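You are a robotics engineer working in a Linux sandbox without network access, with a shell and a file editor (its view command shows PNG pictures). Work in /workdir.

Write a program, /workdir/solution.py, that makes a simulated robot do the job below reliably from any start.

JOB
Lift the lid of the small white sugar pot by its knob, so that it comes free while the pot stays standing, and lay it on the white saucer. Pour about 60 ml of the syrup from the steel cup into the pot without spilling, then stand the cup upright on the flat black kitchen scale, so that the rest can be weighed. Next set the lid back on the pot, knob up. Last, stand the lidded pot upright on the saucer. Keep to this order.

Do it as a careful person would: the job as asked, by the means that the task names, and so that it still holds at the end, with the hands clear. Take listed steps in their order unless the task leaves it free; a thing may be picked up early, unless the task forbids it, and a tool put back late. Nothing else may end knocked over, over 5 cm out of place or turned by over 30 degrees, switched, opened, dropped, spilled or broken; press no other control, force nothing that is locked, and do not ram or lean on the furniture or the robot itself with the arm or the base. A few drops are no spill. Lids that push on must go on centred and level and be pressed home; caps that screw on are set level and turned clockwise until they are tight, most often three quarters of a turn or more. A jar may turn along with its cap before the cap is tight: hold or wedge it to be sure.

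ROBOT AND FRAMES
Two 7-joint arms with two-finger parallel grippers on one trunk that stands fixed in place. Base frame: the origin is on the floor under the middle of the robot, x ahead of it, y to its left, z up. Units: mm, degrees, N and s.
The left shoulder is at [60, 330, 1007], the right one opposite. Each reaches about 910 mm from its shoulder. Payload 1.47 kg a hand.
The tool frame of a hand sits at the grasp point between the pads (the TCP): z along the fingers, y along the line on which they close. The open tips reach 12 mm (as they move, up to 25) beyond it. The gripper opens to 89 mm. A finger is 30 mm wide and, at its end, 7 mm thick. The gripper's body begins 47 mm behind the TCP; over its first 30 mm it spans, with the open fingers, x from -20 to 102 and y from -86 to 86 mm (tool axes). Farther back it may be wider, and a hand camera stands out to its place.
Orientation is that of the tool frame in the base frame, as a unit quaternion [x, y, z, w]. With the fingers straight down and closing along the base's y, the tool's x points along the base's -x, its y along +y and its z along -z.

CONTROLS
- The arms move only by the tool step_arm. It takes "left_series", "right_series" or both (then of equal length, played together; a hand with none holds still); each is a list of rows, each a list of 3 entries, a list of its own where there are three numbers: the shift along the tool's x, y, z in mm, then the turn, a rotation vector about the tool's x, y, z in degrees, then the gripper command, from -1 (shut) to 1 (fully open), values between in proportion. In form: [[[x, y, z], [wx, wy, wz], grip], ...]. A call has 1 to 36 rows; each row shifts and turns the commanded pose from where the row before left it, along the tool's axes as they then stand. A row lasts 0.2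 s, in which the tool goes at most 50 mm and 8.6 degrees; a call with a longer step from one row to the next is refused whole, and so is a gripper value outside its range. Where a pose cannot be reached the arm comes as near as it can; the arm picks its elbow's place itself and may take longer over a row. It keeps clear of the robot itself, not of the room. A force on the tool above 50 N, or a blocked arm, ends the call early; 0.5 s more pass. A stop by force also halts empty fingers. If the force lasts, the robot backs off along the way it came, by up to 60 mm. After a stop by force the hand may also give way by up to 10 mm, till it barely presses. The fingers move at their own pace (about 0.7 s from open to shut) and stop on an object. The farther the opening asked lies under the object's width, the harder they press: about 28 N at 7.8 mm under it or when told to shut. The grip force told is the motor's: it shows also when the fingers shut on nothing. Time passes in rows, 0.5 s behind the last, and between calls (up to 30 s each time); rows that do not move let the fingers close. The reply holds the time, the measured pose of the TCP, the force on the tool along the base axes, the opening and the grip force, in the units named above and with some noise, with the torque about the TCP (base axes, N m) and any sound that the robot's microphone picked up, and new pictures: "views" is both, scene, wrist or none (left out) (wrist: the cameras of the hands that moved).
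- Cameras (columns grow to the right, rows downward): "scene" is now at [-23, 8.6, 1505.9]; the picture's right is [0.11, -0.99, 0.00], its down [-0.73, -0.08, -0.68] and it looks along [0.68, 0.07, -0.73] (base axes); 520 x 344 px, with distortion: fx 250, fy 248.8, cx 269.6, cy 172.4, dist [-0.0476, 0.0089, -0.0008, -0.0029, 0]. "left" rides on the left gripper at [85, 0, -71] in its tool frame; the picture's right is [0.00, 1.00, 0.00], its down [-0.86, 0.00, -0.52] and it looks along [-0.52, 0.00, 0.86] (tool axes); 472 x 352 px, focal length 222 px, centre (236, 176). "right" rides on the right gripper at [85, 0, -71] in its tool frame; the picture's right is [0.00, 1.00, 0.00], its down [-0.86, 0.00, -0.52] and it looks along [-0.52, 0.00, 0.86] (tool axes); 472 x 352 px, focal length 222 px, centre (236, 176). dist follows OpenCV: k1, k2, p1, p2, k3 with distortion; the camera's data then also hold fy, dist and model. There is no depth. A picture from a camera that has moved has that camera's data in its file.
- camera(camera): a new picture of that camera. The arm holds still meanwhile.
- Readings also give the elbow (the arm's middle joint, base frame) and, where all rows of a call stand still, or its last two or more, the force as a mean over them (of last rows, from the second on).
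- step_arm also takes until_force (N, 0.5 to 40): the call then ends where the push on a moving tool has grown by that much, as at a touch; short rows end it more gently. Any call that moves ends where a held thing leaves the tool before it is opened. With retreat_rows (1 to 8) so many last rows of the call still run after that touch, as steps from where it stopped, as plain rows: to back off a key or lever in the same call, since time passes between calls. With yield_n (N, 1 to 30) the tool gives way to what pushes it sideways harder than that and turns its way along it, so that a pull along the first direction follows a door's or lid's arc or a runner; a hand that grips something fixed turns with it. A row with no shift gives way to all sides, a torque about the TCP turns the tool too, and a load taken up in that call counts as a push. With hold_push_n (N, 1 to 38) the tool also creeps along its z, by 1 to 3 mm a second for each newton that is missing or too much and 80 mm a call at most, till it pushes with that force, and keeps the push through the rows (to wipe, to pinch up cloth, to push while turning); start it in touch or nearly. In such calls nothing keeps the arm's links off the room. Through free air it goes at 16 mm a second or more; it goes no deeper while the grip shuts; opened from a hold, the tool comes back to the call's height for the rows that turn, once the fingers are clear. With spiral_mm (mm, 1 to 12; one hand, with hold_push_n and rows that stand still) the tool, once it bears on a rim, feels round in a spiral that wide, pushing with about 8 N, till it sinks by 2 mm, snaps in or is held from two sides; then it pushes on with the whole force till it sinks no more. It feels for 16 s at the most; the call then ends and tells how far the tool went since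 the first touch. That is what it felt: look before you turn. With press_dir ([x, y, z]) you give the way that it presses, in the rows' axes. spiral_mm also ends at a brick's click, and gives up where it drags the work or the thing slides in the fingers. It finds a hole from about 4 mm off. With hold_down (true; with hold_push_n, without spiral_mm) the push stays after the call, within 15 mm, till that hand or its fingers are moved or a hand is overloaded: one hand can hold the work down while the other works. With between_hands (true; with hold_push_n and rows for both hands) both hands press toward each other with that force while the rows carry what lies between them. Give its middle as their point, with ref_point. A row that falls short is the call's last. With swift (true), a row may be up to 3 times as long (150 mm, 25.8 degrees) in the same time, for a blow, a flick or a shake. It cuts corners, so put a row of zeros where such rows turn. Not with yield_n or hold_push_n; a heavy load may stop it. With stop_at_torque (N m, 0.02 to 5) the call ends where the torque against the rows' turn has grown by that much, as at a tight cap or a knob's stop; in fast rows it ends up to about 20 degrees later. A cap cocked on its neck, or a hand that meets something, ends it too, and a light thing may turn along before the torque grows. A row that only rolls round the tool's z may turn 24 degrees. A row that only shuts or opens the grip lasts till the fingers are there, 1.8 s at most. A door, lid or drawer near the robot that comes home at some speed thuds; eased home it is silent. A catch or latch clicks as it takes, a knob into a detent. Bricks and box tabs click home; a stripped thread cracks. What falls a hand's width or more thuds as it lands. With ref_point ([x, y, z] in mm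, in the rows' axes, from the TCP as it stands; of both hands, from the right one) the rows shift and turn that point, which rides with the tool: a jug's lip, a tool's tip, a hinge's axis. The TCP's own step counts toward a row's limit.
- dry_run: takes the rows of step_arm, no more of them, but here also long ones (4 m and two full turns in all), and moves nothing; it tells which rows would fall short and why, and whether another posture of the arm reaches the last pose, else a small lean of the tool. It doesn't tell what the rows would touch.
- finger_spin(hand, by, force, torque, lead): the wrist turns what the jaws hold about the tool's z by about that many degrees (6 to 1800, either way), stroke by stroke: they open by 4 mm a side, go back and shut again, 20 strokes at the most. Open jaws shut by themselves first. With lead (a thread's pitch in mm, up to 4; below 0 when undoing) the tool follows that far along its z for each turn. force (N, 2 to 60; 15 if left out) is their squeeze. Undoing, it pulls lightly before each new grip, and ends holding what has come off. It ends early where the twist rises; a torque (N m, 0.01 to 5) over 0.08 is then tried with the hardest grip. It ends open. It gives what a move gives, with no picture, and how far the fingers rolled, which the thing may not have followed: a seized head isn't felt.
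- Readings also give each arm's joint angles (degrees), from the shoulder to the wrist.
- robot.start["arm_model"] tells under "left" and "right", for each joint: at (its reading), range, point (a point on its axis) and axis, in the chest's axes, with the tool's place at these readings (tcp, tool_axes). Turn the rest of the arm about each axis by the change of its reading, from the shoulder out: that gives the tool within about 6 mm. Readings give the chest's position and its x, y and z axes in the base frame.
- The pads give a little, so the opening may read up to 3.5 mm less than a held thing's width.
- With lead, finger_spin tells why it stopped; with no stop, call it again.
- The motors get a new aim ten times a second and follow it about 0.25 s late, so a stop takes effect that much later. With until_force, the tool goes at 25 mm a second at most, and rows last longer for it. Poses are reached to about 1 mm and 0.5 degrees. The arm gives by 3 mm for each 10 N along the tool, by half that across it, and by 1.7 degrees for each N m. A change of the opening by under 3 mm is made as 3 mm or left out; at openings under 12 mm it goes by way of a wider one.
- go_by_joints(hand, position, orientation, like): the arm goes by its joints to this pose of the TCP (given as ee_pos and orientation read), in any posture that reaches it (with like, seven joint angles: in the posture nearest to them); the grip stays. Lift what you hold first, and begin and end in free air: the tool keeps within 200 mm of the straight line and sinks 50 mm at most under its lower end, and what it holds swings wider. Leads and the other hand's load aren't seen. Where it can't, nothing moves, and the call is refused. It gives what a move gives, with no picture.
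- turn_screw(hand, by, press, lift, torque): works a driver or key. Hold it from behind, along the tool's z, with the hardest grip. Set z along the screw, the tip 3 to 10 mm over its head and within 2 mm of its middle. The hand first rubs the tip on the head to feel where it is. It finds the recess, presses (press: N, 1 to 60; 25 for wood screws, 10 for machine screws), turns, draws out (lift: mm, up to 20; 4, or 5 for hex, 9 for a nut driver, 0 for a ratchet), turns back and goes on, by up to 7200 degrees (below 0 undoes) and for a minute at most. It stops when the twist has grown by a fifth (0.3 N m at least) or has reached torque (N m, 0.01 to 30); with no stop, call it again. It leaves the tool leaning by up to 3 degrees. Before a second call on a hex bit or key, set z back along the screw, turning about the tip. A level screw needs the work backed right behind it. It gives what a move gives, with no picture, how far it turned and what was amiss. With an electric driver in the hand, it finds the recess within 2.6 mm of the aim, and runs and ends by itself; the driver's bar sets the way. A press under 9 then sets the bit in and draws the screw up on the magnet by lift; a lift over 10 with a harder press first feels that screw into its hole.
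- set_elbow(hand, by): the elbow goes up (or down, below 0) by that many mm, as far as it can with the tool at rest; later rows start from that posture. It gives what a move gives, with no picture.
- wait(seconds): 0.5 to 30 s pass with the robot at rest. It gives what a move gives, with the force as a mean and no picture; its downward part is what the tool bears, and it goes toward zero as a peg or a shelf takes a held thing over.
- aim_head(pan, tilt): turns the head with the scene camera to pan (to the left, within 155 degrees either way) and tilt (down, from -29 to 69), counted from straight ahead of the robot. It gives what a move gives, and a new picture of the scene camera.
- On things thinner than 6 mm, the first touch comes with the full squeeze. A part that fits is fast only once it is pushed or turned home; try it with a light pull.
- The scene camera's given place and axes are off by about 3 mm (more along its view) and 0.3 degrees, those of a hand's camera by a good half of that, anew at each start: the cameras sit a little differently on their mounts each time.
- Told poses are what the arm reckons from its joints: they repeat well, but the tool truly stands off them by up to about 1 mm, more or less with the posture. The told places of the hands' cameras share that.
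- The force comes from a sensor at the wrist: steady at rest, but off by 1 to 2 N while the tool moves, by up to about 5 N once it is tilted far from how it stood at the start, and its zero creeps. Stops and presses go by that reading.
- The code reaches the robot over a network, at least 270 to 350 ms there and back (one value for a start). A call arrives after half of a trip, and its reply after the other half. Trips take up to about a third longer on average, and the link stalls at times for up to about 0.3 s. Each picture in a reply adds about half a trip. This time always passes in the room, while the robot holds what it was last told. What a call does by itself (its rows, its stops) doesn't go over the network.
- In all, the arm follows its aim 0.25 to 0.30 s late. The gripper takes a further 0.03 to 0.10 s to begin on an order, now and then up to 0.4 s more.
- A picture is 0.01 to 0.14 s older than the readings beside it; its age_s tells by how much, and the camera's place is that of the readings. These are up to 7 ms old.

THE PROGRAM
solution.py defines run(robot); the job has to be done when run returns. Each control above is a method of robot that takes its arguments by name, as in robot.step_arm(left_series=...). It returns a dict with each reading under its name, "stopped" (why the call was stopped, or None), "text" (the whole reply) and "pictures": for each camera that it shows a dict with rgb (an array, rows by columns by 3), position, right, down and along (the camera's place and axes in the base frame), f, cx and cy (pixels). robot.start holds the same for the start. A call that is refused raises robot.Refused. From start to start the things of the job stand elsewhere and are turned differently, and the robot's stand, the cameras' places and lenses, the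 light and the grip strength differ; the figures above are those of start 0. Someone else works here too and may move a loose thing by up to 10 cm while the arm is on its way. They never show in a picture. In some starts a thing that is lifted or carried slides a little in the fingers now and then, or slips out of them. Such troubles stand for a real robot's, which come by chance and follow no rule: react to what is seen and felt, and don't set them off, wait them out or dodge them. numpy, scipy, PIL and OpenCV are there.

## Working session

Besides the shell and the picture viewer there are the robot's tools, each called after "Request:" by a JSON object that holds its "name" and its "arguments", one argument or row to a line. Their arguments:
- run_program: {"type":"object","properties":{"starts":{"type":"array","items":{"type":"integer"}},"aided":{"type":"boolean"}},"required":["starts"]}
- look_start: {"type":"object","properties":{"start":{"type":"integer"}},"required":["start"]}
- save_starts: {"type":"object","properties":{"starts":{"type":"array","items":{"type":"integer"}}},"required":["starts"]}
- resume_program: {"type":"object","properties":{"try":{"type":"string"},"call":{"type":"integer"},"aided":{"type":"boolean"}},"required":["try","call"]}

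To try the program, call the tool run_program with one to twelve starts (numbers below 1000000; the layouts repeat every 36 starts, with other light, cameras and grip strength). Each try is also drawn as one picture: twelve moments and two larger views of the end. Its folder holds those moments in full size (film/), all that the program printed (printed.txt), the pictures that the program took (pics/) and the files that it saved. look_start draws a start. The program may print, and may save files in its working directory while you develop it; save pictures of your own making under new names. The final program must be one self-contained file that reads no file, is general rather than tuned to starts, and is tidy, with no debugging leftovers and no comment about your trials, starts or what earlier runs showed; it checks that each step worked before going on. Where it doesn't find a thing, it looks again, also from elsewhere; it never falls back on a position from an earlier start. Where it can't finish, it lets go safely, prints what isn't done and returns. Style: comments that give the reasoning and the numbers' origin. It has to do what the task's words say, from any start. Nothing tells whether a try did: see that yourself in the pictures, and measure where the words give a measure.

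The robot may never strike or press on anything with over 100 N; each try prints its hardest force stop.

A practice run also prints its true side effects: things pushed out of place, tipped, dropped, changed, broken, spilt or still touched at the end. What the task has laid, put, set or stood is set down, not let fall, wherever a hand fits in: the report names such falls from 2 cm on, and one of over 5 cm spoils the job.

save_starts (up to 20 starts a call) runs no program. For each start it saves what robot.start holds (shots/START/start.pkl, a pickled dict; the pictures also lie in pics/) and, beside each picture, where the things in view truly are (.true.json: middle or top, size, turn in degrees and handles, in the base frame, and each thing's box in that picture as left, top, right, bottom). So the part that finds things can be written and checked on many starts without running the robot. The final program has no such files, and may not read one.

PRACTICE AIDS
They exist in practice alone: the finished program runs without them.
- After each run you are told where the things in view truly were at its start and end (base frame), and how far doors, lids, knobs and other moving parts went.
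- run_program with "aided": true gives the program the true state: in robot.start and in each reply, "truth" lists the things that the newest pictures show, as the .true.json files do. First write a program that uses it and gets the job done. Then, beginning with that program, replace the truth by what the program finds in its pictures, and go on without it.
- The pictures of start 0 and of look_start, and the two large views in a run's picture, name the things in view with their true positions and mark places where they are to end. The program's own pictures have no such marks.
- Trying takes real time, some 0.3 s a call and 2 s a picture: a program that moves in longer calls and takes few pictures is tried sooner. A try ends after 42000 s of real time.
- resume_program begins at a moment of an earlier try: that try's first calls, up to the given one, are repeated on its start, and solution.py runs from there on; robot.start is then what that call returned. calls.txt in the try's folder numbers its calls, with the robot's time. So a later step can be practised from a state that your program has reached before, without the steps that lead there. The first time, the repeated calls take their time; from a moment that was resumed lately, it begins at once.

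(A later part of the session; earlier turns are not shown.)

```bash
cd /workdir/dev; cat p1_head.py p2_see.py
```

```text
"""Lid off the sugar pot, 60 ml of syrup in, cup on the scale, lid on, pot on the saucer.

Things are found by matching their known outlines to the edges in the pictures: first roughly
with the head camera and both hand cameras, then again from close by before every grasp and
every setting down, since they may be moved meanwhile. The syrup is metered by geometry: the
hand's camera reads the level in the held cup, and the cup is tilted to the angle at which it
can keep only the wanted rest.

Units are mm, degrees, N and ml, in the base frame unless said otherwise. The sizes of the
things were measured in calibrated pictures; those of the hand and arm are from the data sheet.
"""
import copy
import itertools

import cv2
import numpy as np
from scipy.spatial.transform import Rotation, Slerp

UP = np.array([0.0, 0.0, 1.0])
FLAT = np.array([1.0, 1.0, 0.0])

# The things. Heights count from a thing's foot.
COUNTER_Z = 900.0
POT_HEIGHT, POT_RIM_R, POT_MOUTH_R = 65.0, 39.2, 35.2
POT_BELLY_R, POT_BELLY_Z = 44.5, 30.0
LID_R, LID_EDGE_Z = 39.2, 9.0        # the lid's foot is its flange, which sinks into the pot
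KNOB_R, KNOB_Z, KNOB_WIDTH = 9.2, 32.0, 19.5
LID_HEIGHT = 36.0
LID_ON_POT, LID_ON_SAUCER = 58.0, 6.0    # height of the lid's foot over that of its support
SAUCER_R, SAUCER_HEIGHT, WELL_Z = 75.0, 19.5, 5.0
CUP_HEIGHT, CUP_R = 85.0, 36.8
SCALE_LENGTH, SCALE_WIDTH, SCALE_HEIGHT, SCALE_CORNER = 217.0, 167.0, 18.0, 20.0
DISPLAY_AT, PAN_AT = 86.0, -18.0     # along the scale from its middle
DISPLAY_SIZE = 25.6, 62.0

# The hand, in the tool frame.
OPEN = 88.8
CAMERA_AT = np.array([85.0, 0.0, -71.0])
CAMERA_AXES = np.array([[0, 1, 0], [-0.855, 0, -0.5185], [-0.5185, 0, 0.855]])


def unit(v):
    return v / np.linalg.norm(v, axis=-1, keepdims=True)


def toward(azimuth):
    a = np.radians(azimuth)
    return np.stack([np.cos(a), np.sin(a), 0 * a], -1)


def azimuth_of(v):
    return float(np.degrees(np.arctan2(v[1], v[0])))


def apart(a, b):
    """Horizontal distance."""
    return float(np.hypot(a[0] - b[0], a[1] - b[1]))


def turn(vector):
    return Rotation.from_rotvec(vector, degrees=True).as_matrix()


def level(foot, fourth=0.0):
    """A thing's pose: its foot, a fourth number that depends on the shape, and two slopes."""
    return np.array([*foot[:3], fourth, 0.0, 0.0])


def axes_of(slopes):
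    """The unit axes that have these slopes along x and y."""
    return unit(np.concatenate([slopes, np.ones_like(slopes[..., :1])], -1))


def swing(start, end):
    """The shortest turn from one direction to another."""
    return Rotation.align_vectors([end], [start])[0].as_matrix()


def tip_reach(width):
    """How far the fingertips lie beyond the TCP: they swing on 55 mm links, from 12 to 25 mm."""
    return np.sqrt(55.0 ** 2 - (width / 2 - 8.9) ** 2) - 30.0


def grid(*axes):
    """All combinations of the values, as rows."""
    return np.stack(np.meshgrid(*axes, indexing="ij"), -1).reshape(-1, len(axes))


def span(half, step):
    """Steps from -half to half, through zero."""
    n = int(half / step)
    return np.arange(-n, n + 1) * float(step)


def in_parts(score, rows):
    """Scores many rows, in parts that OpenCV can take."""
    return np.hstack([score(part) for part in np.array_split(rows, len(rows) // 4000 + 1)])


def climb(score, start, steps, rounds=5):
    """Pattern search for the nearest maximum; score takes a batch of parameter rows."""
    best, steps = np.array(start, float), np.array(steps, float)
    moves = np.array(list(itertools.product(*[(0, -1, 1) if s else (0,) for s in steps])))
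    for _ in range(rounds):
        for _ in range(6):
            scores = score(best + moves * steps)
            k = scores.argmax()
            best = best + moves[k] * steps
            if k == 0:
                break
        steps = steps / 2
    return best, float(scores[k])


# ---------------------------------------------------------------- pictures

class View:
    """A picture with its camera, prepared for matching outlines.

    White china on a pale counter has faint edges, so what counts is mostly an edge's direction
    and hardly its strength. All maps have twice the picture's size, for smooth sampling.
    """

    def __init__(self, picture, width=None, mount_error=np.zeros(3)):
        self.picture = picture
        self.axes = np.array([picture["right"], picture["down"], picture["along"]], float)
        self.eye = np.array(picture["position"], float)
        rgb = cv2.resize(picture["rgb"].astype(np.float32), None, fx=2, fy=2,
                         interpolation=cv2.INTER_CUBIC)
        log = np.log(np.maximum(rgb, 0) + 10)    # logarithms make light and colour cast drop out
        self.light = cv2.GaussianBlur(log.mean(2), (0, 0), 1.3)
        self.warmth = cv2.GaussianBlur(log[..., 0] - log[..., 2], (0, 0), 2.0)
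        slopes = [(cv2.Sobel(c, cv2.CV_32F, 1, 0) / 4, cv2.Sobel(c, cv2.CV_32F, 0, 1) / 4)
                  for c in (self.light, 1.5 * self.warmth)]
        xx, yy, xy = (sum(s[i] * s[j] for s in slopes) for i, j in ((0, 0), (1, 1), (0, 1)))
        power = (xx + yy + 4 * np.median(xx + yy))[..., None]    # the median is the grain
        direction = np.dstack([xx - yy, 2 * xy])                 # twice the edge normal's angle
        self.plain = direction / power                           # to judge a match, -1 to 1
        self.broad = cv2.GaussianBlur(self.plain, (0, 0), 1.5)   # to search in coarse steps
        self.sharp = direction / power ** 0.75                   # to centre on the edge
        self.whole, self.free = np.ones_like(self.light), np.ones_like(self.light)
        if width is not None:
            self.tool = self.axes.T @ CAMERA_AXES
            self.tcp = self.eye - self.tool @ CAMERA_AT
            self.eye = self.eye + self.tool @ mount_error
            self.hide_fingers(width)

    def hide(self, points):
        hull = cv2.convexHull(np.round(2 * self.project(points)).astype(np.int32))
        cv2.fillConvexPoly(self.free, hull, 0.0)
        cv2.polylines(self.free, [hull], True, 0.0, 7)

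    def without(self, points):
        """The same view with what lies within the points' hull masked out."""
        view = copy.copy(self)
        view.free = self.free.copy()
        view.hide(points)
        return view

    def hide_fingers(self, width):
        tip, inner = tip_reach(width), width / 2
        for side in (-1, 1):
            for x, y, z in ((15, (inner, inner + 7), (tip - 40, tip)),         # pad
                            (16, (inner, inner + 22), (tip - 55, tip - 26)),   # knuckle
                            (12, (inner + 10, 86), (-47, tip - 47))):          # links
                self.hide(grid((-x, x), side * np.array(y), z) @ self.tool.T + self.tcp)
        self.free[2 * 330:] = 0    # the gripper's body fills the lowest rows

    def project(self, points):
        c = (points - self.eye) @ self.axes.T
        depth = np.maximum(c[..., 2], 1.0)
        x, y, p = c[..., 0] / depth, c[..., 1] / depth, self.picture
        if "dist" in p:
            k1, k2, p1, p2, k3 = p["dist"]
            x, y = np.clip(x, -1.6, 1.6), np.clip(y, -1.6, 1.6)
            r2 = x * x + y * y
            k = 1 + r2 * (k1 + r2 * (k2 + r2 * k3))
            x, y = (x * k + 2 * p1 * x * y + p2 * (r2 + 2 * x * x),
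                    y * k + p1 * (r2 + 2 * y * y) + 2 * p2 * x * y)
        return np.stack([p["f"] * x + p["cx"], p.get("fy", p["f"]) * y + p["cy"]], -1)

    def pixel(self, point):
        """The size of a pixel at a point."""
        return np.linalg.norm(point - self.eye) / self.picture["f"]

    @staticmethod
    def at(image, pixels):
        where = (2 * np.clip(pixels, -10, 2000) - 0.5).astype(np.float32)
        return cv2.remap(image, where, None, cv2.INTER_LINEAR)

    def edges(self, field, points, tangents):
        """How well edges run along the curves (rows of points), and which points are in sight."""
        pixels = self.project(points)
        x, y = np.moveaxis(unit(self.project(points + tangents) - pixels + 1e-9), -1, 0)
        cos, sin = np.moveaxis(self.at(field, pixels), -1, 0)
        return cos * (y * y - x * x) - 2 * sin * x * y, self.at(self.free, pixels)

    def mean(self, image, points):
        pixels = self.project(points)
        free = self.at(self.free, pixels) + 1e-6
        return (self.at(image, pixels) * free).sum(1) / free.sum(1)


def ring(centres, radius, count=40, axes=UP):
    """Points and tangents of one circle for each centre."""
    axes = np.broadcast_to(axes, centres.shape)
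    u = unit(np.cross(axes, [0.3, 0.9, 0.01]))[:, None]
    v = np.cross(axes[:, None], u)
    a = (np.arange(count) * 2 * np.pi / count)[:, None]
    out = u * np.cos(a) + v * np.sin(a)
    return centres[:, None] + np.reshape(radius, (-1, 1, 1)) * out, v * np.cos(a) - u * np.sin(a)


def smooth_step(x, zero, one):
    return np.clip((x - zero) / (one - zero), 0, 1)


class Round:
    """A round thing: rings of (radius, height, points), the first being its top edge.

    A pose's fourth number is its swell: blur makes things look larger or smaller, by up to
    that many per cent. inside gives the range of the top's brightness against the surroundings (a
    logarithm), and belly whether the pot's body shows under the top.
    """

    fourths, fourth_near = (0.0,), span(2, 2)

    def __init__(self, rings, inside, belly=False, swell=3):
        self.rings, self.inside, self.belly, self.swell = rings, inside, belly, swell
        self.radius, self.height = rings[0][:2]

    def outline(self, view, poses):
        feet, axes = poses[:, :3], axes_of(poses[:, 4:])
        size = 1 + np.clip(poses[:, 3], -self.swell, self.swell) / 100
        parts = [ring(feet + z * axes, r * size, n, axes) for r, z, n in self.rings]
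        weights = [np.ones(p.shape[:2]) for p, _ in parts]
        if self.belly:    # nearly a ball, cut off by the top edge above and by the foot below
            middle = feet + POT_BELLY_Z * axes
            points, tangents = ring(middle, POT_BELLY_R * size, 24, unit(view.eye - middle))
            from_top, ray = points - (feet + self.height * axes)[:, None], view.eye - points
            under_top = -from_top @ axes[..., None]
            through = from_top + ray * under_top / (ray @ axes[..., None])
            shows = np.linalg.norm(through, axis=-1) > self.radius + 2
            parts.append((points, tangents))
            weights.append(shows & (under_top[..., 0] < self.height - 8))
        points, tangents = (np.concatenate(p, 1) for p in zip(*parts))
        return points, tangents, np.concatenate(weights, 1)

    def tone(self, view, poses):
        if abs(poses[0, 2] - COUNTER_Z - SCALE_HEIGHT) < 1:    # no counter around it to compare
            return np.ones(len(poses))
        top = poses[:, :3] + self.height * axes_of(poses[:, 4:])
        within = view.mean(view.light, ring(top, 0.6 * self.radius, 12)[0])
        around = view.mean(view.light, ring(top, self.radius + 14, 12)[0])
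        low, high = self.inside
        low -= 0.6 * (np.linalg.norm(top[0] - view.eye) < 150)    # so near, the hand shades it
        return (smooth_step(within - around, low - 0.2, low)
                * smooth_step(within - around, high + 0.2, high))

    def rough(self, view, poses):
        top = ring(poses[:, :3] + self.height * UP, self.radius, 28)
        along, free = view.edges(view.broad, *top)
        return (along * free).sum(1) / np.maximum(free.sum(1), 17), free.mean(1)


class Slab:
    """The scale: a black rectangle with round corners and a bright display at one end.

    A pose's fourth number is the azimuth of that end.
    """

    height = SCALE_HEIGHT
    fourths, fourth_near = np.arange(0, 360, 12.0), span(8, 2)

    def __init__(self):
        def rectangle(size, corner, count):
            half = np.array(size) / 2
            sides = [(np.eye(2)[k] * s, np.eye(2)[1 - k] * t)
                     for k in (0, 1) for s in (-1, 1) for t in np.linspace(-1, 1, count)]
            normals, along = map(np.array, zip(*sides))
            return normals * half + along * (half - corner), normals

        body, outward = rectangle((SCALE_LENGTH, SCALE_WIDTH), SCALE_CORNER, 9)
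        display, display_outward = rectangle(DISPLAY_SIZE, 6, 4)
        self.points = np.concatenate([body, display + [DISPLAY_AT, 0]])
        self.tangents = np.concatenate([outward, display_outward])[:, ::-1]
        # Pairs of a dark and a bright point: across the outline, and across the display's edge.
        lit = grid([DISPLAY_AT], np.linspace(-20, 20, 6))
        self.dark = np.concatenate([(body - 13 * outward)[::2], lit - [30, 0]])
        self.bright = np.concatenate([(body + 13 * outward)[::2], lit])

    @staticmethod
    def turned(poses, flat):
        return (flat[:, :1] * toward(poses[:, 3])[:, None]
                + flat[:, 1:] * toward(poses[:, 3] + 90)[:, None])

    def placed(self, poses, flat):
        return (poses[:, :3] + self.height * UP)[:, None] + self.turned(poses, flat)

    def outline(self, view, poses):
        points = self.placed(poses, self.points)
        return points, self.turned(poses, self.tangents), np.ones(points.shape[:2])

    def rough(self, view, poses, need=14):
        dark, bright = (view.project(self.placed(poses, p)) for p in (self.dark, self.bright))
        free = view.at(view.free, dark) * view.at(view.free, bright)
        step = np.clip(view.at(view.light, bright) - view.at(view.light, dark), -0.6, 0.6) / 0.6
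        return (step * free).sum(1) / np.maximum(free.sum(1), need), free.mean(1)

    def tone(self, view, poses):
        return smooth_step(self.rough(view, poses, 2)[0], 0.15, 0.45)


WHITE, DARK, ANY = (-0.25, 0.7), (-9, -0.55), (-9, 0.3)
LID = Round([(LID_R, LID_EDGE_Z, 48), (KNOB_R, KNOB_Z + 1, 12)], WHITE)
LID_EDGE = Round(LID.rings[:1], ANY)    # in the hand, which hides the knob
LIDDED_POT = Round([(r, z + LID_ON_POT, n) for r, z, n in LID.rings], WHITE, belly=True)
# With swell, the mouth's ring would be drawn toward the strong edge of the syrup inside.
OPEN_POT = Round([(POT_MOUTH_R, POT_HEIGHT, 24), (POT_RIM_R, 64.5, 48)], ANY, belly=True, swell=0)
SAUCER = Round([(SAUCER_R, SAUCER_HEIGHT, 64)], WHITE)
CUP = Round([(35.4, 85.5, 48)], DARK)    # the edge that shows is the rim's inner one
SCALE = Slab()


def agreement(view, shape, poses, field, need):
    """The mean match along the outline, less where under the share need of it is in sight."""
    points, tangents, weights = shape.outline(view, poses)
    along, free = view.edges(field, points, tangents)
    seen = weights * free
    return ((along * seen).sum(1) / np.maximum(seen.sum(1), need * weights.sum(1)),
            seen.sum(1) / weights.sum(1))


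def settle(view, shape, pose, slack, need=0.6):
    """The best pose within about slack mm of pose, its score, and the share that is in sight."""
    pixel = view.pixel(pose[:3] + shape.height * UP)
    near = span(slack, max(pixel, slack / 7))
    poses = pose + grid(near, near, [0], shape.fourth_near, [0], [0])
    pose = poses[agreement(view, shape, poses, view.broad, need)[0].argmax()]
    pose, _ = climb(lambda p: agreement(view, shape, p, view.sharp, need)[0], pose,
                    [pixel / 2, pixel / 2, 0, 0.5, 0, 0], 4)
    score, seen = agreement(view, shape, pose[None], view.plain, need)
    return pose, float(score[0] * shape.tone(view, pose[None])[0]), float(seen[0])


def settle_leaning(view, shape, pose, slack, lean, need=0.6):
    """As settle, for a fallen thing: its height is free too, and its slopes within lean.

    The size of the lid's edge tells the distance, and the knob's place within it the lean.
    """
    top = pose[:3] + shape.height * axes_of(pose[4:])
    ray = unit(top - view.eye)
    across = unit(np.cross(ray, view.axes[1]))
    frame = np.array([across, np.cross(ray, across), ray])

    def poses_of(p):    # shifts of the top across and along the ray, and the slopes
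        feet = top + p[:, :3] @ frame - shape.height * axes_of(p[:, 3:])
        return np.column_stack([feet, np.zeros(len(p)), p[:, 3:]])

    def score(field):
        return lambda p: agreement(view, shape, poses_of(p), field, need)[0]

    near, slopes = span(slack, slack / 4), span(lean, min(lean / 2, 0.15))
    starts = grid(near, near, span(2 * slack, slack), pose[4] + slopes, pose[5] + slopes)
    starts = starts[np.argsort(-in_parts(score(view.broad), starts))[:24:4]]
    found = [climb(score(view.broad), p, [0.8, 0.8, 3, 0.06, 0.06], 2) for p in starts]
    best, _ = max(found, key=lambda f: f[1])
    best, _ = climb(score(view.sharp), best, [0.3, 0.3, 1, 0.02, 0.02], 3)
    pose = poses_of(best[None])
    return pose[0], float(score(view.plain)(best[None])[0] * shape.tone(view, pose)[0])


def find_held_lid(view, foot, heights):
    """The foot of a lid in the hand, sought in a range of heights about foot, and its score."""
    poses = level(foot) + grid(span(12, 1), span(12, 1), np.arange(*heights, 1.5), [0], [0], [0])
    pose = poses[agreement(view, LID_EDGE, poses, view.broad, 0.3)[0].argmax()]
    pose, _ = climb(lambda p: agreement(view, LID_EDGE, p, view.sharp, 0.3)[0], pose,
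                    [0.3, 0.3, 0.5, 0, 0, 0], 3)
    return pose[:3], float(agreement(view, LID_EDGE, pose[None], view.plain, 0.3)[0][0])


def search(views, shape, middle, radius, count=6):
    """(score, pose) of a thing standing within radius of middle and at its height, best first."""
    pixel = min(v.pixel(middle + shape.height * UP) for v in views)
    step = 14.0 if shape is SCALE else 1.7 * pixel
    offsets = span(radius, step)
    flat = grid(offsets, offsets)
    best, best_fourth = np.full(len(flat), -1.0), np.zeros(len(flat))
    for fourth in shape.fourths:
        poses = level(middle, fourth) + np.pad(flat, ((0, 0), (0, 4)))
        total, weight = 0.0, 0.0
        for view in views:
            score, seen = in_parts(lambda p: shape.rough(view, p), poses)
            # The cameras disagree by some mm, so each may shift its vote by one step.
            score = cv2.dilate(score.reshape(len(offsets), -1), np.ones((3, 3))).ravel()
            total, weight = total + score * seen, weight + seen
        score = total / (weight + 0.3)
        best_fourth[score > best] = fourth
        best = np.maximum(best, score)
    found = []
    for _ in range(count):
        k = best.argmax()
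        pose = level(middle + np.append(flat[k], 0), best_fourth[k])
        best[np.hypot(*(flat - flat[k]).T) < 5 * step] = -1
        poses, scores, seen = map(np.array, zip(*[settle(v, shape, pose, 2 * step) for v in views]))
        # A thing that only one of several cameras can see is less sure.
        score = scores @ seen / (seen.sum() + (0.3 if len(views) > 1 else 1e-6))
        found.append((float(score), poses[(scores * seen).argmax()]))
    return sorted(found, key=lambda f: -f[0])


def darker_inside(view, points, middles, gap, free=None, need=0.6):
    """How clearly the picture darkens from gap mm outside the curves to gap mm inside.

    Only points within the mask free count, and the share need of them has to be there.
    """
    out = gap * unit(points - middles[:, None])
    outer, inner = view.project(points + out), view.project(points - out)
    free = view.whole if free is None else free
    seen = view.at(free, outer) * view.at(free, inner)
    step = np.tanh((view.at(view.light, outer) - view.at(view.light, inner)) / 0.25)
    return (step * seen).sum(1) / np.maximum(seen.sum(1), need * points.shape[1])


def looks_open(view, pot, slack=0):
    """Whether the pot shows its bright rim around a shaded mouth, within slack mm of its place."""
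    mouths = pot[:3] + grid(span(slack, 2), span(slack, 2), [POT_HEIGHT])
    edges = ring(mouths, POT_MOUTH_R - 0.7)[0]
    return darker_inside(view, edges, mouths, 2.5, view.free, 0.4).max() > 0.45


def mount_error(views):
    """How far a hand's camera sits off its told place (tool frame), from its open fingers."""
    ends = np.array([[[10.6, 44.4, 9.8], [-9.4, 44.4, 9.8]],     # a pad's front edge
                     [[-13.9, 44.4, 5.8], [-13.9, 44.4, -12.2]],    # its lower edge
                     [[15.6, 51.0, 7.8], [15.6, 51.0, -2.2]],     # the finger's back
                     [[15.6, 46.5, 9.8], [15.6, 50.5, 9.8]]])    # its tip
    ends = np.concatenate([ends, ends * [1, -1, 1]])
    points = np.linspace(ends[:, 0], ends[:, 1], 10, axis=1).reshape(-1, 3)
    tangents = np.repeat(unit(ends[:, 1] - ends[:, 0]), 10, 0)

    def score(errors):
        return sum(v.edges(v.sharp, (points - errors[:, None]) @ v.tool.T + v.tcp,
                           tangents @ v.tool.T)[0].mean(1) for v in views)

    errors = grid(span(6, 0.7), span(6, 0.7), span(10, 1.5)) @ CAMERA_AXES
    return climb(score, errors[score(errors).argmax()], [0.5] * 3, 4)[0]
```

```bash
cd /workdir/dev; cat p3_cup.py p4_arm.py
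```

```text
# ---------------------------------------------------------------- the syrup

CUP_INNER_R, CUP_TAPER, CUP_DEPTH = 35.6, 0.063, 83.5    # radius at the rim, its loss per mm
SLICES = np.arange(0.125, CUP_DEPTH, 0.25)               # depths under the rim
SLICE_R = CUP_INNER_R - CUP_TAPER * SLICES
HELD_BACK = 1.5    # syrup stops running while its level is still this far over the lip


def volume_at(depth):
    """What the upright cup holds when the level is depth under the rim."""
    wet = np.clip((SLICES - depth) / 0.25 + 0.5, 0, 1)
    return float(np.pi * SLICE_R ** 2 @ wet * 0.25 / 1000)


def tilt_keeping(volume):
    """The tilt at which the cup runs out down to this volume: a sum of circle segments."""
    tilts = np.radians(np.arange(5.0, 90.0, 0.5))[:, None]
    chord = CUP_INNER_R - (SLICES * np.cos(tilts) + HELD_BACK) / np.sin(tilts)
    c = np.clip(chord / SLICE_R, -1, 1)
    kept = (SLICE_R ** 2 * (np.arccos(c) - c * np.sqrt(1 - c * c))).sum(1) * 0.25 / 1000
    return float(np.degrees(np.interp(-volume, -kept, tilts[:, 0])))


def rim_score(view, rims, axes):
    return darker_inside(view, ring(rims, CUP_INNER_R, 64, axes)[0], rims, 0.45)


def find_rim(view, rim, axis, slack):
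    """The held cup's rim near where it should be, and its score."""
    rims = rim + grid(span(slack, 0.8), span(slack, 0.8), span(slack, 1.6)) @ view.axes
    scores = in_parts(lambda r: rim_score(view, r, axis), rims)
    return climb(lambda r: rim_score(view, r, axis), rims[scores.argmax()], [0.4] * 3, 3)


def read_cup(view, rim):
    """Rim's middle, axis, syrup depth under the rim and the two scores of a nearly upright cup.

    A circle seen almost face on hardly shows its tilt, but the syrup's edge lies deeper on the
    same axis, so the two circles together do. Parameters: rim, the axis' slopes, depth.
    """
    def level_score(p):
        rims, axes = p[:, :3], axes_of(p[:, 3:5])
        out = ring(0 * rims, 1.0, 64, axes)[0]
        rise = axes[:, 2:]
        depth = (CUP_INNER_R * out[..., 2] + p[:, 5:] * rise) / (rise + CUP_TAPER * out[..., 2])
        points = (rims[:, None] - depth[..., None] * axes[:, None]
                  + (CUP_INNER_R - CUP_TAPER * depth)[..., None] * out)
        return darker_inside(view, points, rims - p[:, 5:] * axes, 0.7)

    def both(p):
        return rim_score(view, p[:, :3], axes_of(p[:, 3:5])) + level_score(p) * (p[:, 5] > 11)

    # A cup between two pads can only swing about the line that joins them.
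    side = unit(view.tool[:2, 1])
    ahead = np.array([-side[1], side[0]])
    starts = []
    for slope in (0.0, -0.2, 0.2):
        found, _ = find_rim(view, rim, unit(np.append(slope * ahead, 1)), 10)
        g = grid(slope + span(0.12, 0.02), span(0.06, 0.02), np.arange(14, 80, 1.0))
        p = np.column_stack([np.tile(found, (len(g), 1)), g[:, :2] @ [ahead, side], g[:, 2]])
        start = p[level_score(p).argmax()]
        starts.append(climb(both, start, [0.3, 0.3, 0.4, 0.008, 0.008, 0.5], 3))
    best = max(starts, key=lambda s: s[1])[0][None]
    axis = axes_of(best[:, 3:5])
    return (best[0, :3], axis[0], float(best[0, 5]),
            float(rim_score(view, best[:, :3], axis)[0]), float(level_score(best)[0]))


# ---------------------------------------------------------------- the arms

class Trouble(Exception):
    """A step went wrong; it can be tried again after a fresh look."""


def aimed(heading, pitch):
    """Tool axes with the fingers leaning from straight down toward heading, the camera ahead.

    So the camera looks down on the work, and the last joint is in the middle of its range.
    """
    ahead, c, s = toward(heading), np.cos(np.radians(pitch)), np.sin(np.radians(pitch))
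    x, z = c * ahead + s * UP, s * ahead - c * UP
    return np.column_stack([x, np.cross(z, x), z])


def backed(pose, distance):
    """The pose drawn back along the fingers."""
    return pose[0] - distance * pose[1][:, 2], pose[1]


def hand_points(width):
    """Points on the underside of the hand and wrist, in the tool frame."""
    tip, inner = tip_reach(width), width / 2
    half = np.concatenate([
        grid((-15, 0, 15), (inner, inner + 7), tip - np.arange(0, 30, 9)),    # finger
        grid((-16, 16), (inner, inner + 22), tip - np.arange(27, 60, 10)),    # knuckle
        grid((-20, 20), np.linspace(0, 86, 7), (-47, -62, -77)),              # links
        grid((-40,), (0, 25, 50), np.arange(-90, -200, -20))])                # body
    return np.concatenate([half, half * [1, -1, 1]])


class Hand:
    # From the arm's model: the wrist point is 247 mm behind the TCP and 76 mm off the tool's
    # axis, and can get 649 mm from the shoulder.
    WRIST_BACK, WRIST_OFF, ARM = 246.7, 76.0, 649.0

    def __init__(self, robot, side):
        self.robot, self.side = robot, side
        self.outward = 1 if side == "left" else -1
        self.shoulder = np.add(robot.start["chest position"],
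                               robot.start["arm_model"][side]["point"][0])
        self.command = 1.0
        self.mount_error, self.mount_views = np.zeros(3), []
        self.grasp = None    # how it holds what it holds
        self.slipped = False
        self.tare = 0.0      # the upward force that it read before it took that
        self.parked = False
        self.read(robot.start)

    def read(self, reply):
        self.pose = (np.array(reply[self.side + "_ee_pos"], float),
                     Rotation.from_quat(reply[self.side + "_orientation"]).as_matrix())
        self.width = reply[self.side + "_width"]
        self.force = reply[self.side + "_wrist_force"][2]
        self.joints = reply[self.side + "_joint angles"]
        return reply

    def heading_to(self, place):
        return azimuth_of(place[:3] - self.shoulder)

    def spare_reach(self, pose):
        z = pose[1][:, 2]
        back = pose[0] - self.WRIST_BACK * z - self.shoulder
        return self.ARM - np.hypot(back @ z, np.linalg.norm(np.cross(back, z)) - self.WRIST_OFF)

    def rows_through(self, poses):
        """One row from each pose to the next, beginning where the hand is."""
        return [[(a[1].T @ (b[0] - a[0])).tolist(),
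                 Rotation.from_matrix(a[1].T @ b[1]).as_rotvec(degrees=True).tolist(), self.command]
                for a, b in zip([self.pose, *poses], poses)]

    def paced(self, poses, speed, spin):
        """The way through poses in rows of at most speed mm and spin degrees, with soft ends."""
        places = np.array([p for p, _ in [self.pose, *poses]])
        turns = Rotation.from_matrix([r for _, r in [self.pose, *poses]])
        lengths = np.maximum(np.linalg.norm(np.diff(places, axis=0), axis=1) / speed,
                             np.degrees((turns[:-1].inv() * turns[1:]).magnitude()) / spin)
        marks = np.append(0, np.cumsum(lengths + 1e-6))
        shares = np.ones(int(np.ceil(marks[-1])))
        if len(shares) > 2 and speed > 5:
            shares = np.concatenate([[0.4], shares, [0.4]])
        times = np.minimum(np.cumsum(shares) / shares.sum(), 1) * marks[-1]
        return list(zip(np.column_stack([np.interp(times, marks, c) for c in places.T]),
                        Slerp(marks, turns)(times).as_matrix()))

    def step(self, rows, **options):
        """Plays rows, and tells why they were stopped, if they were."""
        self.parked = False
        reply = self.robot.step_arm(**{self.side + "_series": rows}, views="none", **options)
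        return self.read(reply)["stopped"] or ""

    def move(self, poses, speed=40.0, spin=7.0, touch=None):
        """Goes through poses. With touch (N) it ends at a touch and tells whether there was one."""
        way, grasp = self.paced(poses, speed, spin), self.grasp
        # If the pot slips, the pads may close on its lid with no stop told. So it is carried in
        # short calls, and weighed once the opening has come down to the rim's width.
        weigh = grasp and grasp.with_lid and not touch
        count = 5 if weigh else 36
        for i in range(0, len(way), count):
            stopped = self.step(self.rows_through(way[i:i + count]),
                                **({"until_force": touch} if touch else {}))
            if grasp and ("left the tool" in stopped or self.width < grasp.least_width
                          or weigh and self.width < 2 * POT_RIM_R + 3 and not self.bears_pot()):
                self.slipped = True
                raise Trouble(f"the {grasp.name} slipped out of the fingers")
            if touch and "as much as was asked" in stopped:
                return True
            if stopped:
                raise Trouble(stopped)
        if np.linalg.norm(self.pose[0] - poses[-1][0]) > 6:
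            raise Trouble(f"the {self.side} arm fell short")
        return False

    def bears_pot(self):
        """The filled pot pulls with over 3 N, its lid alone with under 1 N."""
        if self.tare - self.force < 2.5:    # in doubt, it takes a steadier reading at rest
            self.read(self.robot.wait(seconds=0.5))
        return self.tare - self.force > 1.8

    def lowest(self):
        """The height of the fingertips' lowest corner."""
        return self.pose[0][2] + (hand_points(self.width) @ self.pose[1][2]).min()

    def rise(self, height, speed, touch=None):
        return self.move([(self.pose[0] + height * UP, self.pose[1])], speed, touch=touch)

    def can_follow(self, poses):
        try:
            reply = self.robot.dry_run(**{self.side + "_series": self.rows_through(poses)})
        except self.robot.Refused:
            return False
        return f"{self.side} hand would fall short" not in reply["text"]

    def grip(self, command):
        self.command = command
        self.step([[[0, 0, 0], [0, 0, 0], command]] * 2)

    def view(self):
        """A new picture, with the fingers masked out."""
        picture = self.robot.camera(camera=self.side)["pictures"][self.side]
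        if len(self.mount_views) < 4 and self.width > OPEN - 0.5:    # four average out the grain
            self.mount_views.append(View(picture, self.width))
            self.mount_error = mount_error(self.mount_views)
        return View(picture, self.width, self.mount_error)

    def raised(self, heading):
        """High over the near counter, where the camera overlooks it and the arm hides little."""
        return (self.shoulder * FLAT + 400 * toward(heading) + (COUNTER_Z + 350) * UP,
                aimed(heading, 45))

    def unfold(self, heading):
        """Goes to the raised pose by the joints, into the plain posture with the elbow up."""
        place, axes = self.raised(heading)
        self.read(self.robot.go_by_joints(
            hand=self.side, position=place.tolist(), like=[0, -40, 0, 125, 0, 50, 0],
            orientation=Rotation.from_matrix(axes).as_quat().tolist()))

    def travel(self, pose):
        """Goes to pose with the hand open, the fingertips above everything on the way."""
        self.command, safe = 1.0, COUNTER_Z + 150

        def risen(p):
            return backed(p, max(0, safe - p[0][2]) / -p[1][2, 2])

        self.move([risen(self.pose), risen(pose), pose])

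    def wound_up(self):
        """The posture that the arm picks drifts, and may wind its rolling joints to their ends."""
        return np.abs(self.joints[2::2]).max() > 60

    def lift_elbow(self):
        """With the elbow swung aside, the first and third joints whirl to their ends when the
        upper arm passes the vertical; with the elbow at its highest, they don't."""
        if abs(self.joints[2]) > 25:
            self.read(self.robot.set_elbow(hand=self.side, by=100))

    def withdraw(self, heading):
        """Goes to the raised pose, in the plain posture."""
        try:
            self.travel(self.raised(heading))
        except Trouble:
            return self.unfold(heading)
        if self.wound_up():
            self.unfold(heading)

    def park(self):
        if not self.parked:
            self.withdraw(25 * self.outward)
            self.parked = True


PAD_CORNER = np.array([-12.0, 0.0, 14.0])    # the lowest point of the wide open pads that touches
LID_BODY = [(33, 0), (LID_R, 7), (LID_R, LID_EDGE_Z)]
POT_BODY = [(30, 0), (40, 14), (POT_BELLY_R, POT_BELLY_Z), (LID_R, 67)]


class Grasp:
    """How the hand stands to a held thing, whose frame has its origin at the foot, z along its
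    axis and x toward the heading. body lists the thing's outline as (radius, height), and
    sag is the extra height at which it is carried because it may slide down."""

    def __init__(self, name, axes, offset, width, least_width, body, sag=0, with_lid=False):
        self.name, self.axes, self.offset, self.sag = name, axes, offset, sag
        self.width, self.least_width, self.with_lid = width, least_width, with_lid
        self.body = np.concatenate([ring(z * UP[None], r, 20)[0][0] for r, z in body])

    def pose(self, foot, heading, tilt=np.eye(3)):
        frame = tilt @ turn(heading * UP)
        return foot[:3] + frame @ self.offset, frame @ self.axes

    def thing_at(self, pose):
        """The thing's foot and frame when the hand is at pose."""
        frame = pose[1] @ self.axes.T
        return pose[0] - frame @ self.offset, frame

    def learn(self, pose, foot, axis=None):
        """Takes over where the thing is seen to be in the hand."""
        _, frame = self.thing_at(pose)
        if axis is not None:
            frame = swing(frame[:, 2], axis) @ frame
        self.axes, self.offset = frame.T @ pose[1], frame.T @ (pose[0] - foot)

    def of_lid_alone(self):
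        """What is left of the pot's grasp when the pot has dropped from under its lid. By then,
        the lid has gone down with it by some 20 mm, to the pads' tips."""
        return Grasp("lid", self.axes, self.offset - (LID_ON_POT - 20) * UP, 2 * LID_R,
                     self.least_width, LID_BODY, 20)

    def body_at(self, pose):
        foot, frame = self.thing_at(pose)
        return self.body @ frame.T + foot

    def points_at(self, pose):
        return np.concatenate([self.body_at(pose), hand_points(self.width) @ pose[1].T + pose[0]])


def knob_grasp(pitch):
    """The knob sits as deep between the pads as lets their lower corner miss the lid's dome,
    which is 12 mm under the knob's middle."""
    axes, p = aimed(0, pitch), np.radians(pitch)
    depth = min((12.0 - 10 * np.sin(p)) / np.cos(p), 9.0)
    offset = KNOB_Z * UP + axes @ [5, 0, depth - tip_reach(KNOB_WIDTH)]
    return Grasp("lid", axes, offset, KNOB_WIDTH, 8.0, LID_BODY)


def cup_grasp(pitch):
    """The tapered cup touches the pads only at their upper edges, and when tilted it swings about
    these points if they lie far over its weight. So it is held near the fingertips, 12 mm ahead
    of the TCP, and as low as leaves 4 mm between its rim and the palm, 47 mm behind the TCP."""
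    axes, p = aimed(0, pitch), np.radians(pitch)
    under_rim = min((43 - (CUP_R - 12) * np.sin(p)) / np.cos(p), 42.0)
    body = [(CUP_R - CUP_TAPER * d, CUP_HEIGHT - d) for d in np.linspace(0, CUP_HEIGHT, 12)]
    return Grasp("cup", axes, np.array([-12, 0, CUP_HEIGHT - under_rim]), 70.0, 58.0, body)


def pot_grasp(pitch):
    """The belly is as wide as the open hand, so the fingertips' lower corners close on the shoulder
    over it, where the pot is 85 mm wide. On that slope it may slide down by 13 mm, until the pads
    lie on the rim."""
    axes = aimed(0, pitch)
    return Grasp("pot", axes, [-1, 0, 37.5] - axes @ PAD_CORNER, 84.0, 70.0, POT_BODY, 9, True)


def rim_grasp(pitch):
    """For the open pot when it leans, and a touch would tip it: each finger has 5 mm of room."""
    axes = aimed(0, pitch)
    return Grasp("pot", axes, [-1, 0, 50.0] - axes @ PAD_CORNER, 80.0, 70.0, POT_BODY)
```

```bash
cd /workdir/dev; sed -n 1,400p p5_job.py
```

```text
# ---------------------------------------------------------------- knowing where things are

SURE = 0.55         # from close by, a true outline scores over 0.6 and other edges under 0.5
LIKELY = 0.42       # enough at the place where the thing was last seen
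FROM_AFAR = 0.44    # with a few mm to a pixel, faint outlines score less
MOVED = 130.0       # how far around its last place a thing is looked for: it may be moved by 10 cm

# What a thing may stand on: (name, within what radius, height in the middle, rise per mm outward).
ON_SCALE, ON_SAUCER = ("scale", 95, SCALE_HEIGHT, 0), ("saucer", 70, WELL_Z, 0.16)
SUPPORTS = {"pot": [ON_SAUCER, ON_SCALE], "cup": [ON_SAUCER, ON_SCALE],
            "lid": [("pot", 35, LID_ON_POT + 2, 0.2), ("saucer", 70, LID_ON_SAUCER, 0.16),
                    ON_SCALE]}


class Things:
    """The poses of the things that stand on their own: not held ones, nor the lid on the pot."""

    def __init__(self):
        self.shapes = {"scale": SCALE, "saucer": SAUCER, "cup": CUP, "pot": LIDDED_POT, "lid": LID}
        self.poses = {}
        self.fallen = set()    # these may lean on something

    def foot(self, name):
        return self.poses[name][:3]

    def pan(self):
        return self.foot("scale") + PAN_AT * toward(self.poses["scale"][3]) + SCALE_HEIGHT * UP

    def leans(self, name):
        return np.hypot(*self.poses[name][4:]) > 0.05    # 3 degrees: what a fit may be off by

    def resting(self, name, pose):
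        """The pose of a thing that stands level at pose's place, on whatever is there."""
        z = COUNTER_Z
        for other, radius, height, slope in reversed(SUPPORTS.get(name, ())):
            if other in self.poses and apart(pose, self.poses[other]) < radius:
                z = self.poses[other][2] + height + slope * apart(pose, self.poses[other])
        return level([*pose[:2], z], pose[3] if name == "scale" else 0)

    def landed_pot(self, view, need):
        """The pose and score of the open pot after a fall. Its outline alone hardly tells a lean,
        but the saucer's profile does: the pot's foot, 60 mm across, leans inward on the slope, and
        outward where it bridges from the edge to the counter."""
        near = span(110, 1.7 * view.pixel(self.foot("pot") + POT_HEIGHT * UP))
        places = self.foot("pot")[:2] + grid(near, near)
        away = places - self.foot("saucer")[:2] + 1e-6
        distance, marks = np.hypot(*away.T), (0, 45, 70, 78, 93, 105, 128)
        z = COUNTER_Z + np.interp(distance, marks, (WELL_Z, 12, 18, 16, 12, 10, 0))
        slope = np.interp(distance, marks, (0, -0.24, -0.33, 0.65, 0.45, 0.35, 0))
        poses = np.column_stack([places, z, 0 * z, slope[:, None] * unit(away)])
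        scores = in_parts(lambda p: agreement(view, OPEN_POT, p, view.broad, need)[0], poses)
        found = [settle(view, OPEN_POT, poses[k], 3, need)[:2] for k in np.argsort(-scores)[:5]]
        return max(found, key=lambda f: f[1])

    def without_twins(self, view, name):
        """Pot, lid and cup have nearly one diameter, so each is sought with the others masked."""
        for twin, radius in (("pot", POT_RIM_R), ("lid", LID_R), ("cup", CUP_R)):
            if twin == name or twin not in self.poses or name not in SUPPORTS:
                continue
            if (name, twin) != ("lid", "pot") or looks_open(view, self.poses["pot"]):
                top = self.foot(twin) + self.shapes[twin].height * UP
                view = view.without(ring(top[None], radius, 16)[0][0])
        return view

    def survey(self, views, name):
        """Looks for a thing on the whole counter; tells whether it showed."""
        middle = np.array([520.0, 130.0, COUNTER_Z])    # with 620 mm, all that is in reach
        # Two things don't share a place, unless one is the lid, which may lie on another.
        others = [p for n, p in self.poses.items()
                  if n != name and (name == "pot" or "lid" not in (n, name))]
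        for score, pose in search(views, self.shapes[name], middle, 620, 8):
            if score > FROM_AFAR and all(apart(pose, p) > 60 for p in others):
                self.poses[name] = pose
                return True
        return False

    def spot(self, view, name, need=0.6, sure=SURE):
        """Looks for a thing at its last place, where the share need of it has to be in sight, and
        then around it. Tells how far its top is from the last place, or None."""
        shape, last = self.shapes[name], self.poses[name]
        wide = self.without_twins(view, name)
        if name in self.fallen and shape is OPEN_POT:
            pose, score = self.landed_pot(wide, need)
            score *= score > sure
        else:
            if name in self.fallen:
                pose, score = settle_leaning(wide, shape, last, 4, 0.1, need)
            else:
                pose, score, _ = settle(view, shape, self.resting(name, last), 7, need)
            if score < 0.7:
                far_pose, far_score = max(self.matches_around(wide, name), key=lambda m: m[1])
                if far_score > max(sure, score + 0.08):
                    pose, score = far_pose, far_score
        if score < LIKELY:
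            return None
        self.poses[name], flat = pose, self.resting(name, pose)
        if not self.leans(name) and abs(pose[2] - flat[2]) < 3:
            self.poses[name] = flat
            self.fallen.discard(name)
        return apart(*(p[:3] + shape.height * axes_of(p[4:]) for p in (pose, last)))

    def matches_around(self, view, name):
        """(pose, score) of what looks like a thing near its last place, at each height there is."""
        shape, last = self.shapes[name], self.poses[name]
        supports = [self.poses[s[0]] for s in SUPPORTS.get(name, ()) if s[0] in self.poses]
        heights = {self.resting(name, p)[2] for p in supports if apart(p, last) < MOVED + 60}
        for z in heights | {COUNTER_Z} | ({COUNTER_Z + 20} if name in self.fallen else set()):
            for _, pose in search([view], shape, np.append(last[:2], z), MOVED, 3):
                if name in self.fallen:
                    yield settle_leaning(view, shape, pose, 8, 0.6)
                else:
                    yield settle(view, shape, self.resting(name, pose), 4)[:2]

    def notice_moves(self, view, but):
        """Follows those other things whose places are in full sight and empty."""
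        for name, shape in self.shapes.items():
            if name != but and name in self.poses and name not in self.fallen:
                _, score, seen = settle(view, shape, self.resting(name, self.poses[name]), 7)
                if seen > 0.7 and score < LIKELY:
                    self.spot(view, name, sure=0.68)

    def lift_needed(self, points, margin, but=None):
        """How far the points must rise to clear the counter and the things by margin."""
        lid = [(LID_R, 13), (22, 21), (10, LID_HEIGHT)]
        steps = {"pot": [(POT_BELLY_R, 45), (42, 52), (POT_RIM_R, POT_HEIGHT)], "lid": lid,
                 "saucer": [(SAUCER_R, SAUCER_HEIGHT + 1)], "cup": [(CUP_R, CUP_HEIGHT)],
                 "scale": [(135, SCALE_HEIGHT + 3)]}    # each thing as discs of (radius, top)
        if self.shapes["pot"] is LIDDED_POT:
            steps["pot"] += [(r, z + LID_ON_POT) for r, z in lid]
        floor = np.full(len(points), COUNTER_Z)
        for name, pose in self.poses.items():
            if name != but:
                distance = np.hypot(*(points[:, :2] - pose[:2]).T)
                for radius, top in steps[name]:
                    floor = np.maximum(floor, (pose[2] + top) * (distance < radius + margin))
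        return float((floor + margin - points[:, 2]).max())


# ---------------------------------------------------------------- taking, carrying and setting down

def reach_cost(hand, poses):
    """Nothing for poses well within reach, growing as the arm gets stretched."""
    spare = min(hand.spare_reach(pose) for pose in poses)
    return max(0.0, 35 - spare) if spare > 3 else np.inf


class Handling:
    def __init__(self, robot):
        self.robot = robot
        self.hands = [Hand(robot, "left"), Hand(robot, "right")]
        self.things = Things()
        self.taken_from = None

    def use(self, hand):
        for other in self.hands:
            if other is not hand:
                other.park()
        return hand

    def overview(self, names):
        """Finds things on the whole counter with all three cameras, turning them on if need be."""
        for pan, *headings in ((8, -5, 10), (35, 45, 40), (-15, -30, -20)):
            for hand, heading in zip(self.hands, headings):
                hand.withdraw(heading)
            views = [View(self.robot.aim_head(pan=pan, tilt=42)["pictures"]["scene"])]
            views += [hand.view() for hand in self.hands]
            names = [name for name in names if not self.things.survey(views, name)]
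            if not names:
                return
        raise Trouble("not found: " + ", ".join(names))

    def find(self, hand, name, pose_for):
        """Looks at a thing from close by, then from farther back, then for it on the whole counter.

        pose_for gives the hand's pose at the thing. Gives the view in which it showed.
        """
        if hand.wound_up():
            hand.withdraw(0)
        for attempt, back in enumerate((120, 220, 120)):
            if attempt == 2:
                self.overview([name])
                self.use(hand)
            for _ in range(3):
                hand.travel(backed(pose_for(self.things.poses[name]), back))
                view = hand.view()
                self.things.notice_moves(view, name)
                off = self.things.spot(view, name)
                if off is None:
                    break
                if off < 25:    # else look again from straight above
                    return view
        raise Trouble(f"the {name} isn't to be found")

    def look_at(self, hand, name):
        def pose_for(pose):
            gap = 90 if name == "scale" else 20    # the scale fits into the picture from higher up
            over = pose[:3] + (self.things.shapes[name].height + gap) * UP
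            poses = [(over, aimed(hand.heading_to(pose), pitch)) for pitch in range(25, 65, 5)]
            return next((p for p in poses if hand.spare_reach(p) > 10), poses[-1])

        return self.find(hand, name, pose_for)

    def pose_on(self, name, grasp, heading, pose=None):
        """The hand's pose for a grasp of a thing; the knob's also serves on the lidded pot."""
        pose = self.things.poses[name] if pose is None else pose
        axis = axes_of(pose[4:])
        foot = pose[:3] + (grasp.name != name) * LID_ON_POT * axis
        return grasp.pose(foot, heading, swing(UP, axis))

    def free_heading(self, hand, grasp, name):
        """(cost, heading) of the best way to reach in for a thing; the cost is inf if none is."""
        options = []
        for off in span(105, 15):
            heading = hand.heading_to(self.things.foot(name)) + off
            pose = self.pose_on(name, grasp, heading)
            points = hand_points(OPEN) @ pose[1].T
            way = np.concatenate([points + backed(pose, d)[0] for d in (0, 20, 40)])
            room = sum(self.things.lift_needed(way, m, name) <= 0 for m in (3, 6, 10))
            cost = (reach_cost(hand, [pose, (pose[0] + 35 * UP, pose[1])]) + abs(off) / 10
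                    + 30 * abs(pose[1][2, 1])    # a hand rolled to its side is awkward
                    + 40 * (abs(off) > 60 and not self.things.leans(name)))    # so is a bent wrist
            options.append((cost + (np.inf, 20, 6, 0)[room], heading))
        return min(options)

    def transfer_plan(self, name, make_grasp, goal, hands):
        """The hand, grasp and heading that suit both ends of a transfer best, tried out dry."""
        options = []
        for hand, pitch in itertools.product(hands, range(10, 60, 5)):
            grasp = make_grasp(pitch)
            cost, heading = self.free_heading(hand, grasp, name)
            start = self.pose_on(name, grasp, heading)
            end = grasp.pose(goal + 25 * UP, hand.heading_to(goal))
            # At a pitch of 25 degrees the camera looks nearly straight down.
            lean = np.degrees(np.arccos(-start[1][2, 2]))
            cost += reach_cost(hand, [end]) + (abs(pitch - 25) + max(lean - 40, 0)) / 2
            options.append((cost, hand, grasp, heading, [backed(start, 120), start, end]))
        return first_feasible(options, f"the {grasp.name}")

    def take(self, hand, name, plan, last_look=45):
        """Closes the hand on a thing, looking again on the way in and before the fingers shut.

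        plan gives the grasp and heading for the thing's present place.
        """
        things = self.things
        for _ in range(4):
            planned = things.poses[name]
            _, grasp, heading = plan([hand])
            self.find(hand, name, lambda pose: self.pose_on(name, grasp, heading, pose))
            if apart(planned, things.poses[name]) > 25:
                continue
            for back, speed, slack in ((last_look, 20, 8), (0, 4, 4)):
                touched = hand.move([backed(self.pose_on(name, grasp, heading), back)], speed,
                                    touch=None if back else 6)
                off = things.spot(hand.view(), name, 0.35)
                if touched or off is None or off > slack:
                    hand.move([backed(hand.pose, 110 - back)], 20)
                    break
            else:
                pose = self.pose_on(name, grasp, heading)
                if np.linalg.norm(pose[0] - hand.pose[0]) > 1.5:
                    hand.move([pose], 2)
                hand.tare = hand.force
                hand.grip(-1.0)
                if abs(hand.width - grasp.width) > 7:
                    self.let_go(hand)
                    continue
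                foot, side = grasp.thing_at(pose)[0], hand.pose[1][:, 1]
                # The fingers have centred it between them.
                grasp.learn(hand.pose, foot - side * (side @ (foot - grasp.thing_at(hand.pose)[0])))
                hand.grasp, self.taken_from = grasp, foot
                things.fallen.discard(grasp.name)
                things.poses.pop(grasp.name, None)
                if grasp.name == "lid":
                    things.shapes["pot"] = OPEN_POT
                # Straight along its axis, till a lid's flange is out of the pot.
                place, axes = hand.pose
                hand.move([(place + 10 * grasp.thing_at(hand.pose)[1][:, 2], axes)], 3)
                return
        raise Trouble(f"couldn't take the {grasp.name}")

    def carry(self, hand, goal, heading, speed=18.0):
        """Takes the held thing to over goal, upright and only as high as the things under it ask,
        so that it doesn't fall far if it slips."""
        grasp = hand.grasp
        foot, frame = grasp.thing_at(hand.pose)
        start = azimuth_of(frame[:, 0])
        shares = np.linspace(0, 1, int(apart(foot, goal) / 8) + 2)
        feet = (foot + shares[:, None] * (goal[:3] - foot)) * FLAT
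        headings = start + shares * ((heading - start + 180) % 360 - 180)
        heights = np.array([self.things.lift_needed(grasp.points_at(grasp.pose(f, h)), 11)
                            for f, h in zip(feet, headings)]) + grasp.sag
        heights[-1] = max(heights[-1], goal[2])
        # Rise and sink at 45 degrees, and begin one step before an obstacle.
        gaps = np.linalg.norm(feet[:, None] - feet, axis=-1)
        heights = (heights - np.maximum(gaps - 9, 0)).max(1)
        hand.move([grasp.pose(f + z * UP, h) for f, z, h in zip(feet, heights, headings)], speed, 4)

    def bring(self, hand, name, goal_for, short, speed=18.0):
        """Carries the held thing toward another until that shows, and is where it was expected.

        It looks from short mm before goal_for(), as the load hides what is under it; if that
        fails, from higher and farther back. Gives the heading to go on with, and the view.
        """
        hand.lift_elbow()
        for back, up in ((short, 0), (short + 40, 40), (short + 60, 120)):
            for _ in range(3):
                goal = goal_for()
                heading = hand.heading_to(goal)
                self.carry(hand, goal - back * toward(heading) + up * UP, heading, speed)
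                view = hand.view()
                past_load = view.without(hand.grasp.body_at(hand.pose))
                self.things.notice_moves(past_load, name)
                off = self.things.spot(past_load, name, 0.4)
                if off is None:
                    break
                if off < 15:
                    return heading, view
        raise Trouble(f"the {name} isn't where it was")

    @staticmethod
    def measure_held_lid(hand, view):
        """Takes over where the lid, or the pot under it, now sits in the fingers."""
        rise, heights = {"lid": (0, (-8, 8)), "pot": (LID_ON_POT, (-25, 2))}[hand.grasp.name]
        foot, score = find_held_lid(view, hand.grasp.thing_at(hand.pose)[0] + rise * UP, heights)
        if score > 0.45:
            hand.grasp.learn(hand.pose, foot - rise * UP)

    def lower(self, hand, goal, heading, under=5):
        """Carries the held thing over goal and lowers it until it touches, to at most under mm
        below it. Tells how high over goal that is, or None without a touch."""
        self.carry(hand, goal, heading, 10)
        if not hand.move([hand.grasp.pose(goal - under * UP, heading)], 1.5, touch=3.5):
            return None
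        return hand.grasp.thing_at(hand.pose)[0][2] - goal[2]

    @staticmethod
    def let_go(hand):
        hand.grasp, hand.slipped = None, False
        hand.grip(1.0)
        hand.move([backed(hand.pose, 25)], 8)
        hand.move([backed(hand.pose, 95)], 25)

    def put(self, hand, goal, heading, tolerance):
        """Stands the held thing at goal, and lets go only if it rests at the right height."""
        over = self.lower(hand, goal, heading)
        if over is None or abs(over) > tolerance:
            raise Trouble(f"the {hand.grasp.name} doesn't come to rest where it should")
        self.things.poses[hand.grasp.name] = level(goal)
        self.let_go(hand)

    def put_aside(self, hand):
        """Stands the held thing nearby, between the things, where there is counter for sure."""
        grasp = hand.grasp
        foot, _ = grasp.thing_at(hand.pose)
        corners = [self.taken_from[:2]] + [pose[:2] for pose in self.things.poses.values()]
        options = []
        for a, b in itertools.combinations(corners, 2):
            for place in np.linspace([*a, COUNTER_Z], [*b, COUNTER_Z], 9):
                pose = grasp.pose(place, hand.heading_to(place))
                points = grasp.points_at(pose)
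                room = sum(self.things.lift_needed(points, m) <= m + 1 for m in (5, 15, 30))
                options.append((apart(place, foot) + (9000, 300, 100, 0)[room]
                                + 5 * reach_cost(hand, [pose]), place))
        place = min(options, key=lambda o: o[0])[1]
        self.put(hand, place, hand.heading_to(place), 30)

    def note_fall(self, hand):
        """Enters the held thing as standing under the hand, perhaps leaning."""
        things, name = self.things, hand.grasp.name
        things.poses[name] = things.resting(name, hand.grasp.thing_at(hand.pose)[0])
        things.fallen |= {name} - {"cup"}    # the cup's one ring wouldn't tell a lean

    def keep_lid_alone(self, hand):
        """After the pot has slipped: if its lid has come off in the pads, goes on holding that."""
        things = self.things
        if not hand.grasp.with_lid or hand.width < hand.grasp.least_width or hand.bears_pot():
            return
        self.note_fall(hand)
        if hand.lowest() > things.foot("pot")[2] + POT_HEIGHT + 5:    # else they are on its rim
            hand.grasp, hand.slipped, view = hand.grasp.of_lid_alone(), False, hand.view()
            self.measure_held_lid(hand, view)
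            things.shapes["pot"] = OPEN_POT
            things.spot(view.without(hand.grasp.body_at(hand.pose)), "pot", 0.4)

    def leave_here(self, hand):
        """Gives a thing up where it is, without letting fall what may still hang in the pads."""
        self.note_fall(hand)
        hand.grasp = None
        hand.grip(-1.0)
        if hand.width < 4:
            hand.rise(40, 8)    # shut fingers may hang inside it
        else:
            self.succeeds(lambda: hand.rise(COUNTER_Z + 4 - hand.lowest(), 1.5, touch=3.5))
        self.let_go(hand)

    def free_hand(self, hand):
        """After trouble: sets down what the hand has, and looks where things have come to rest."""
        names = {hand.grasp.name}
        if hand.slipped:
```

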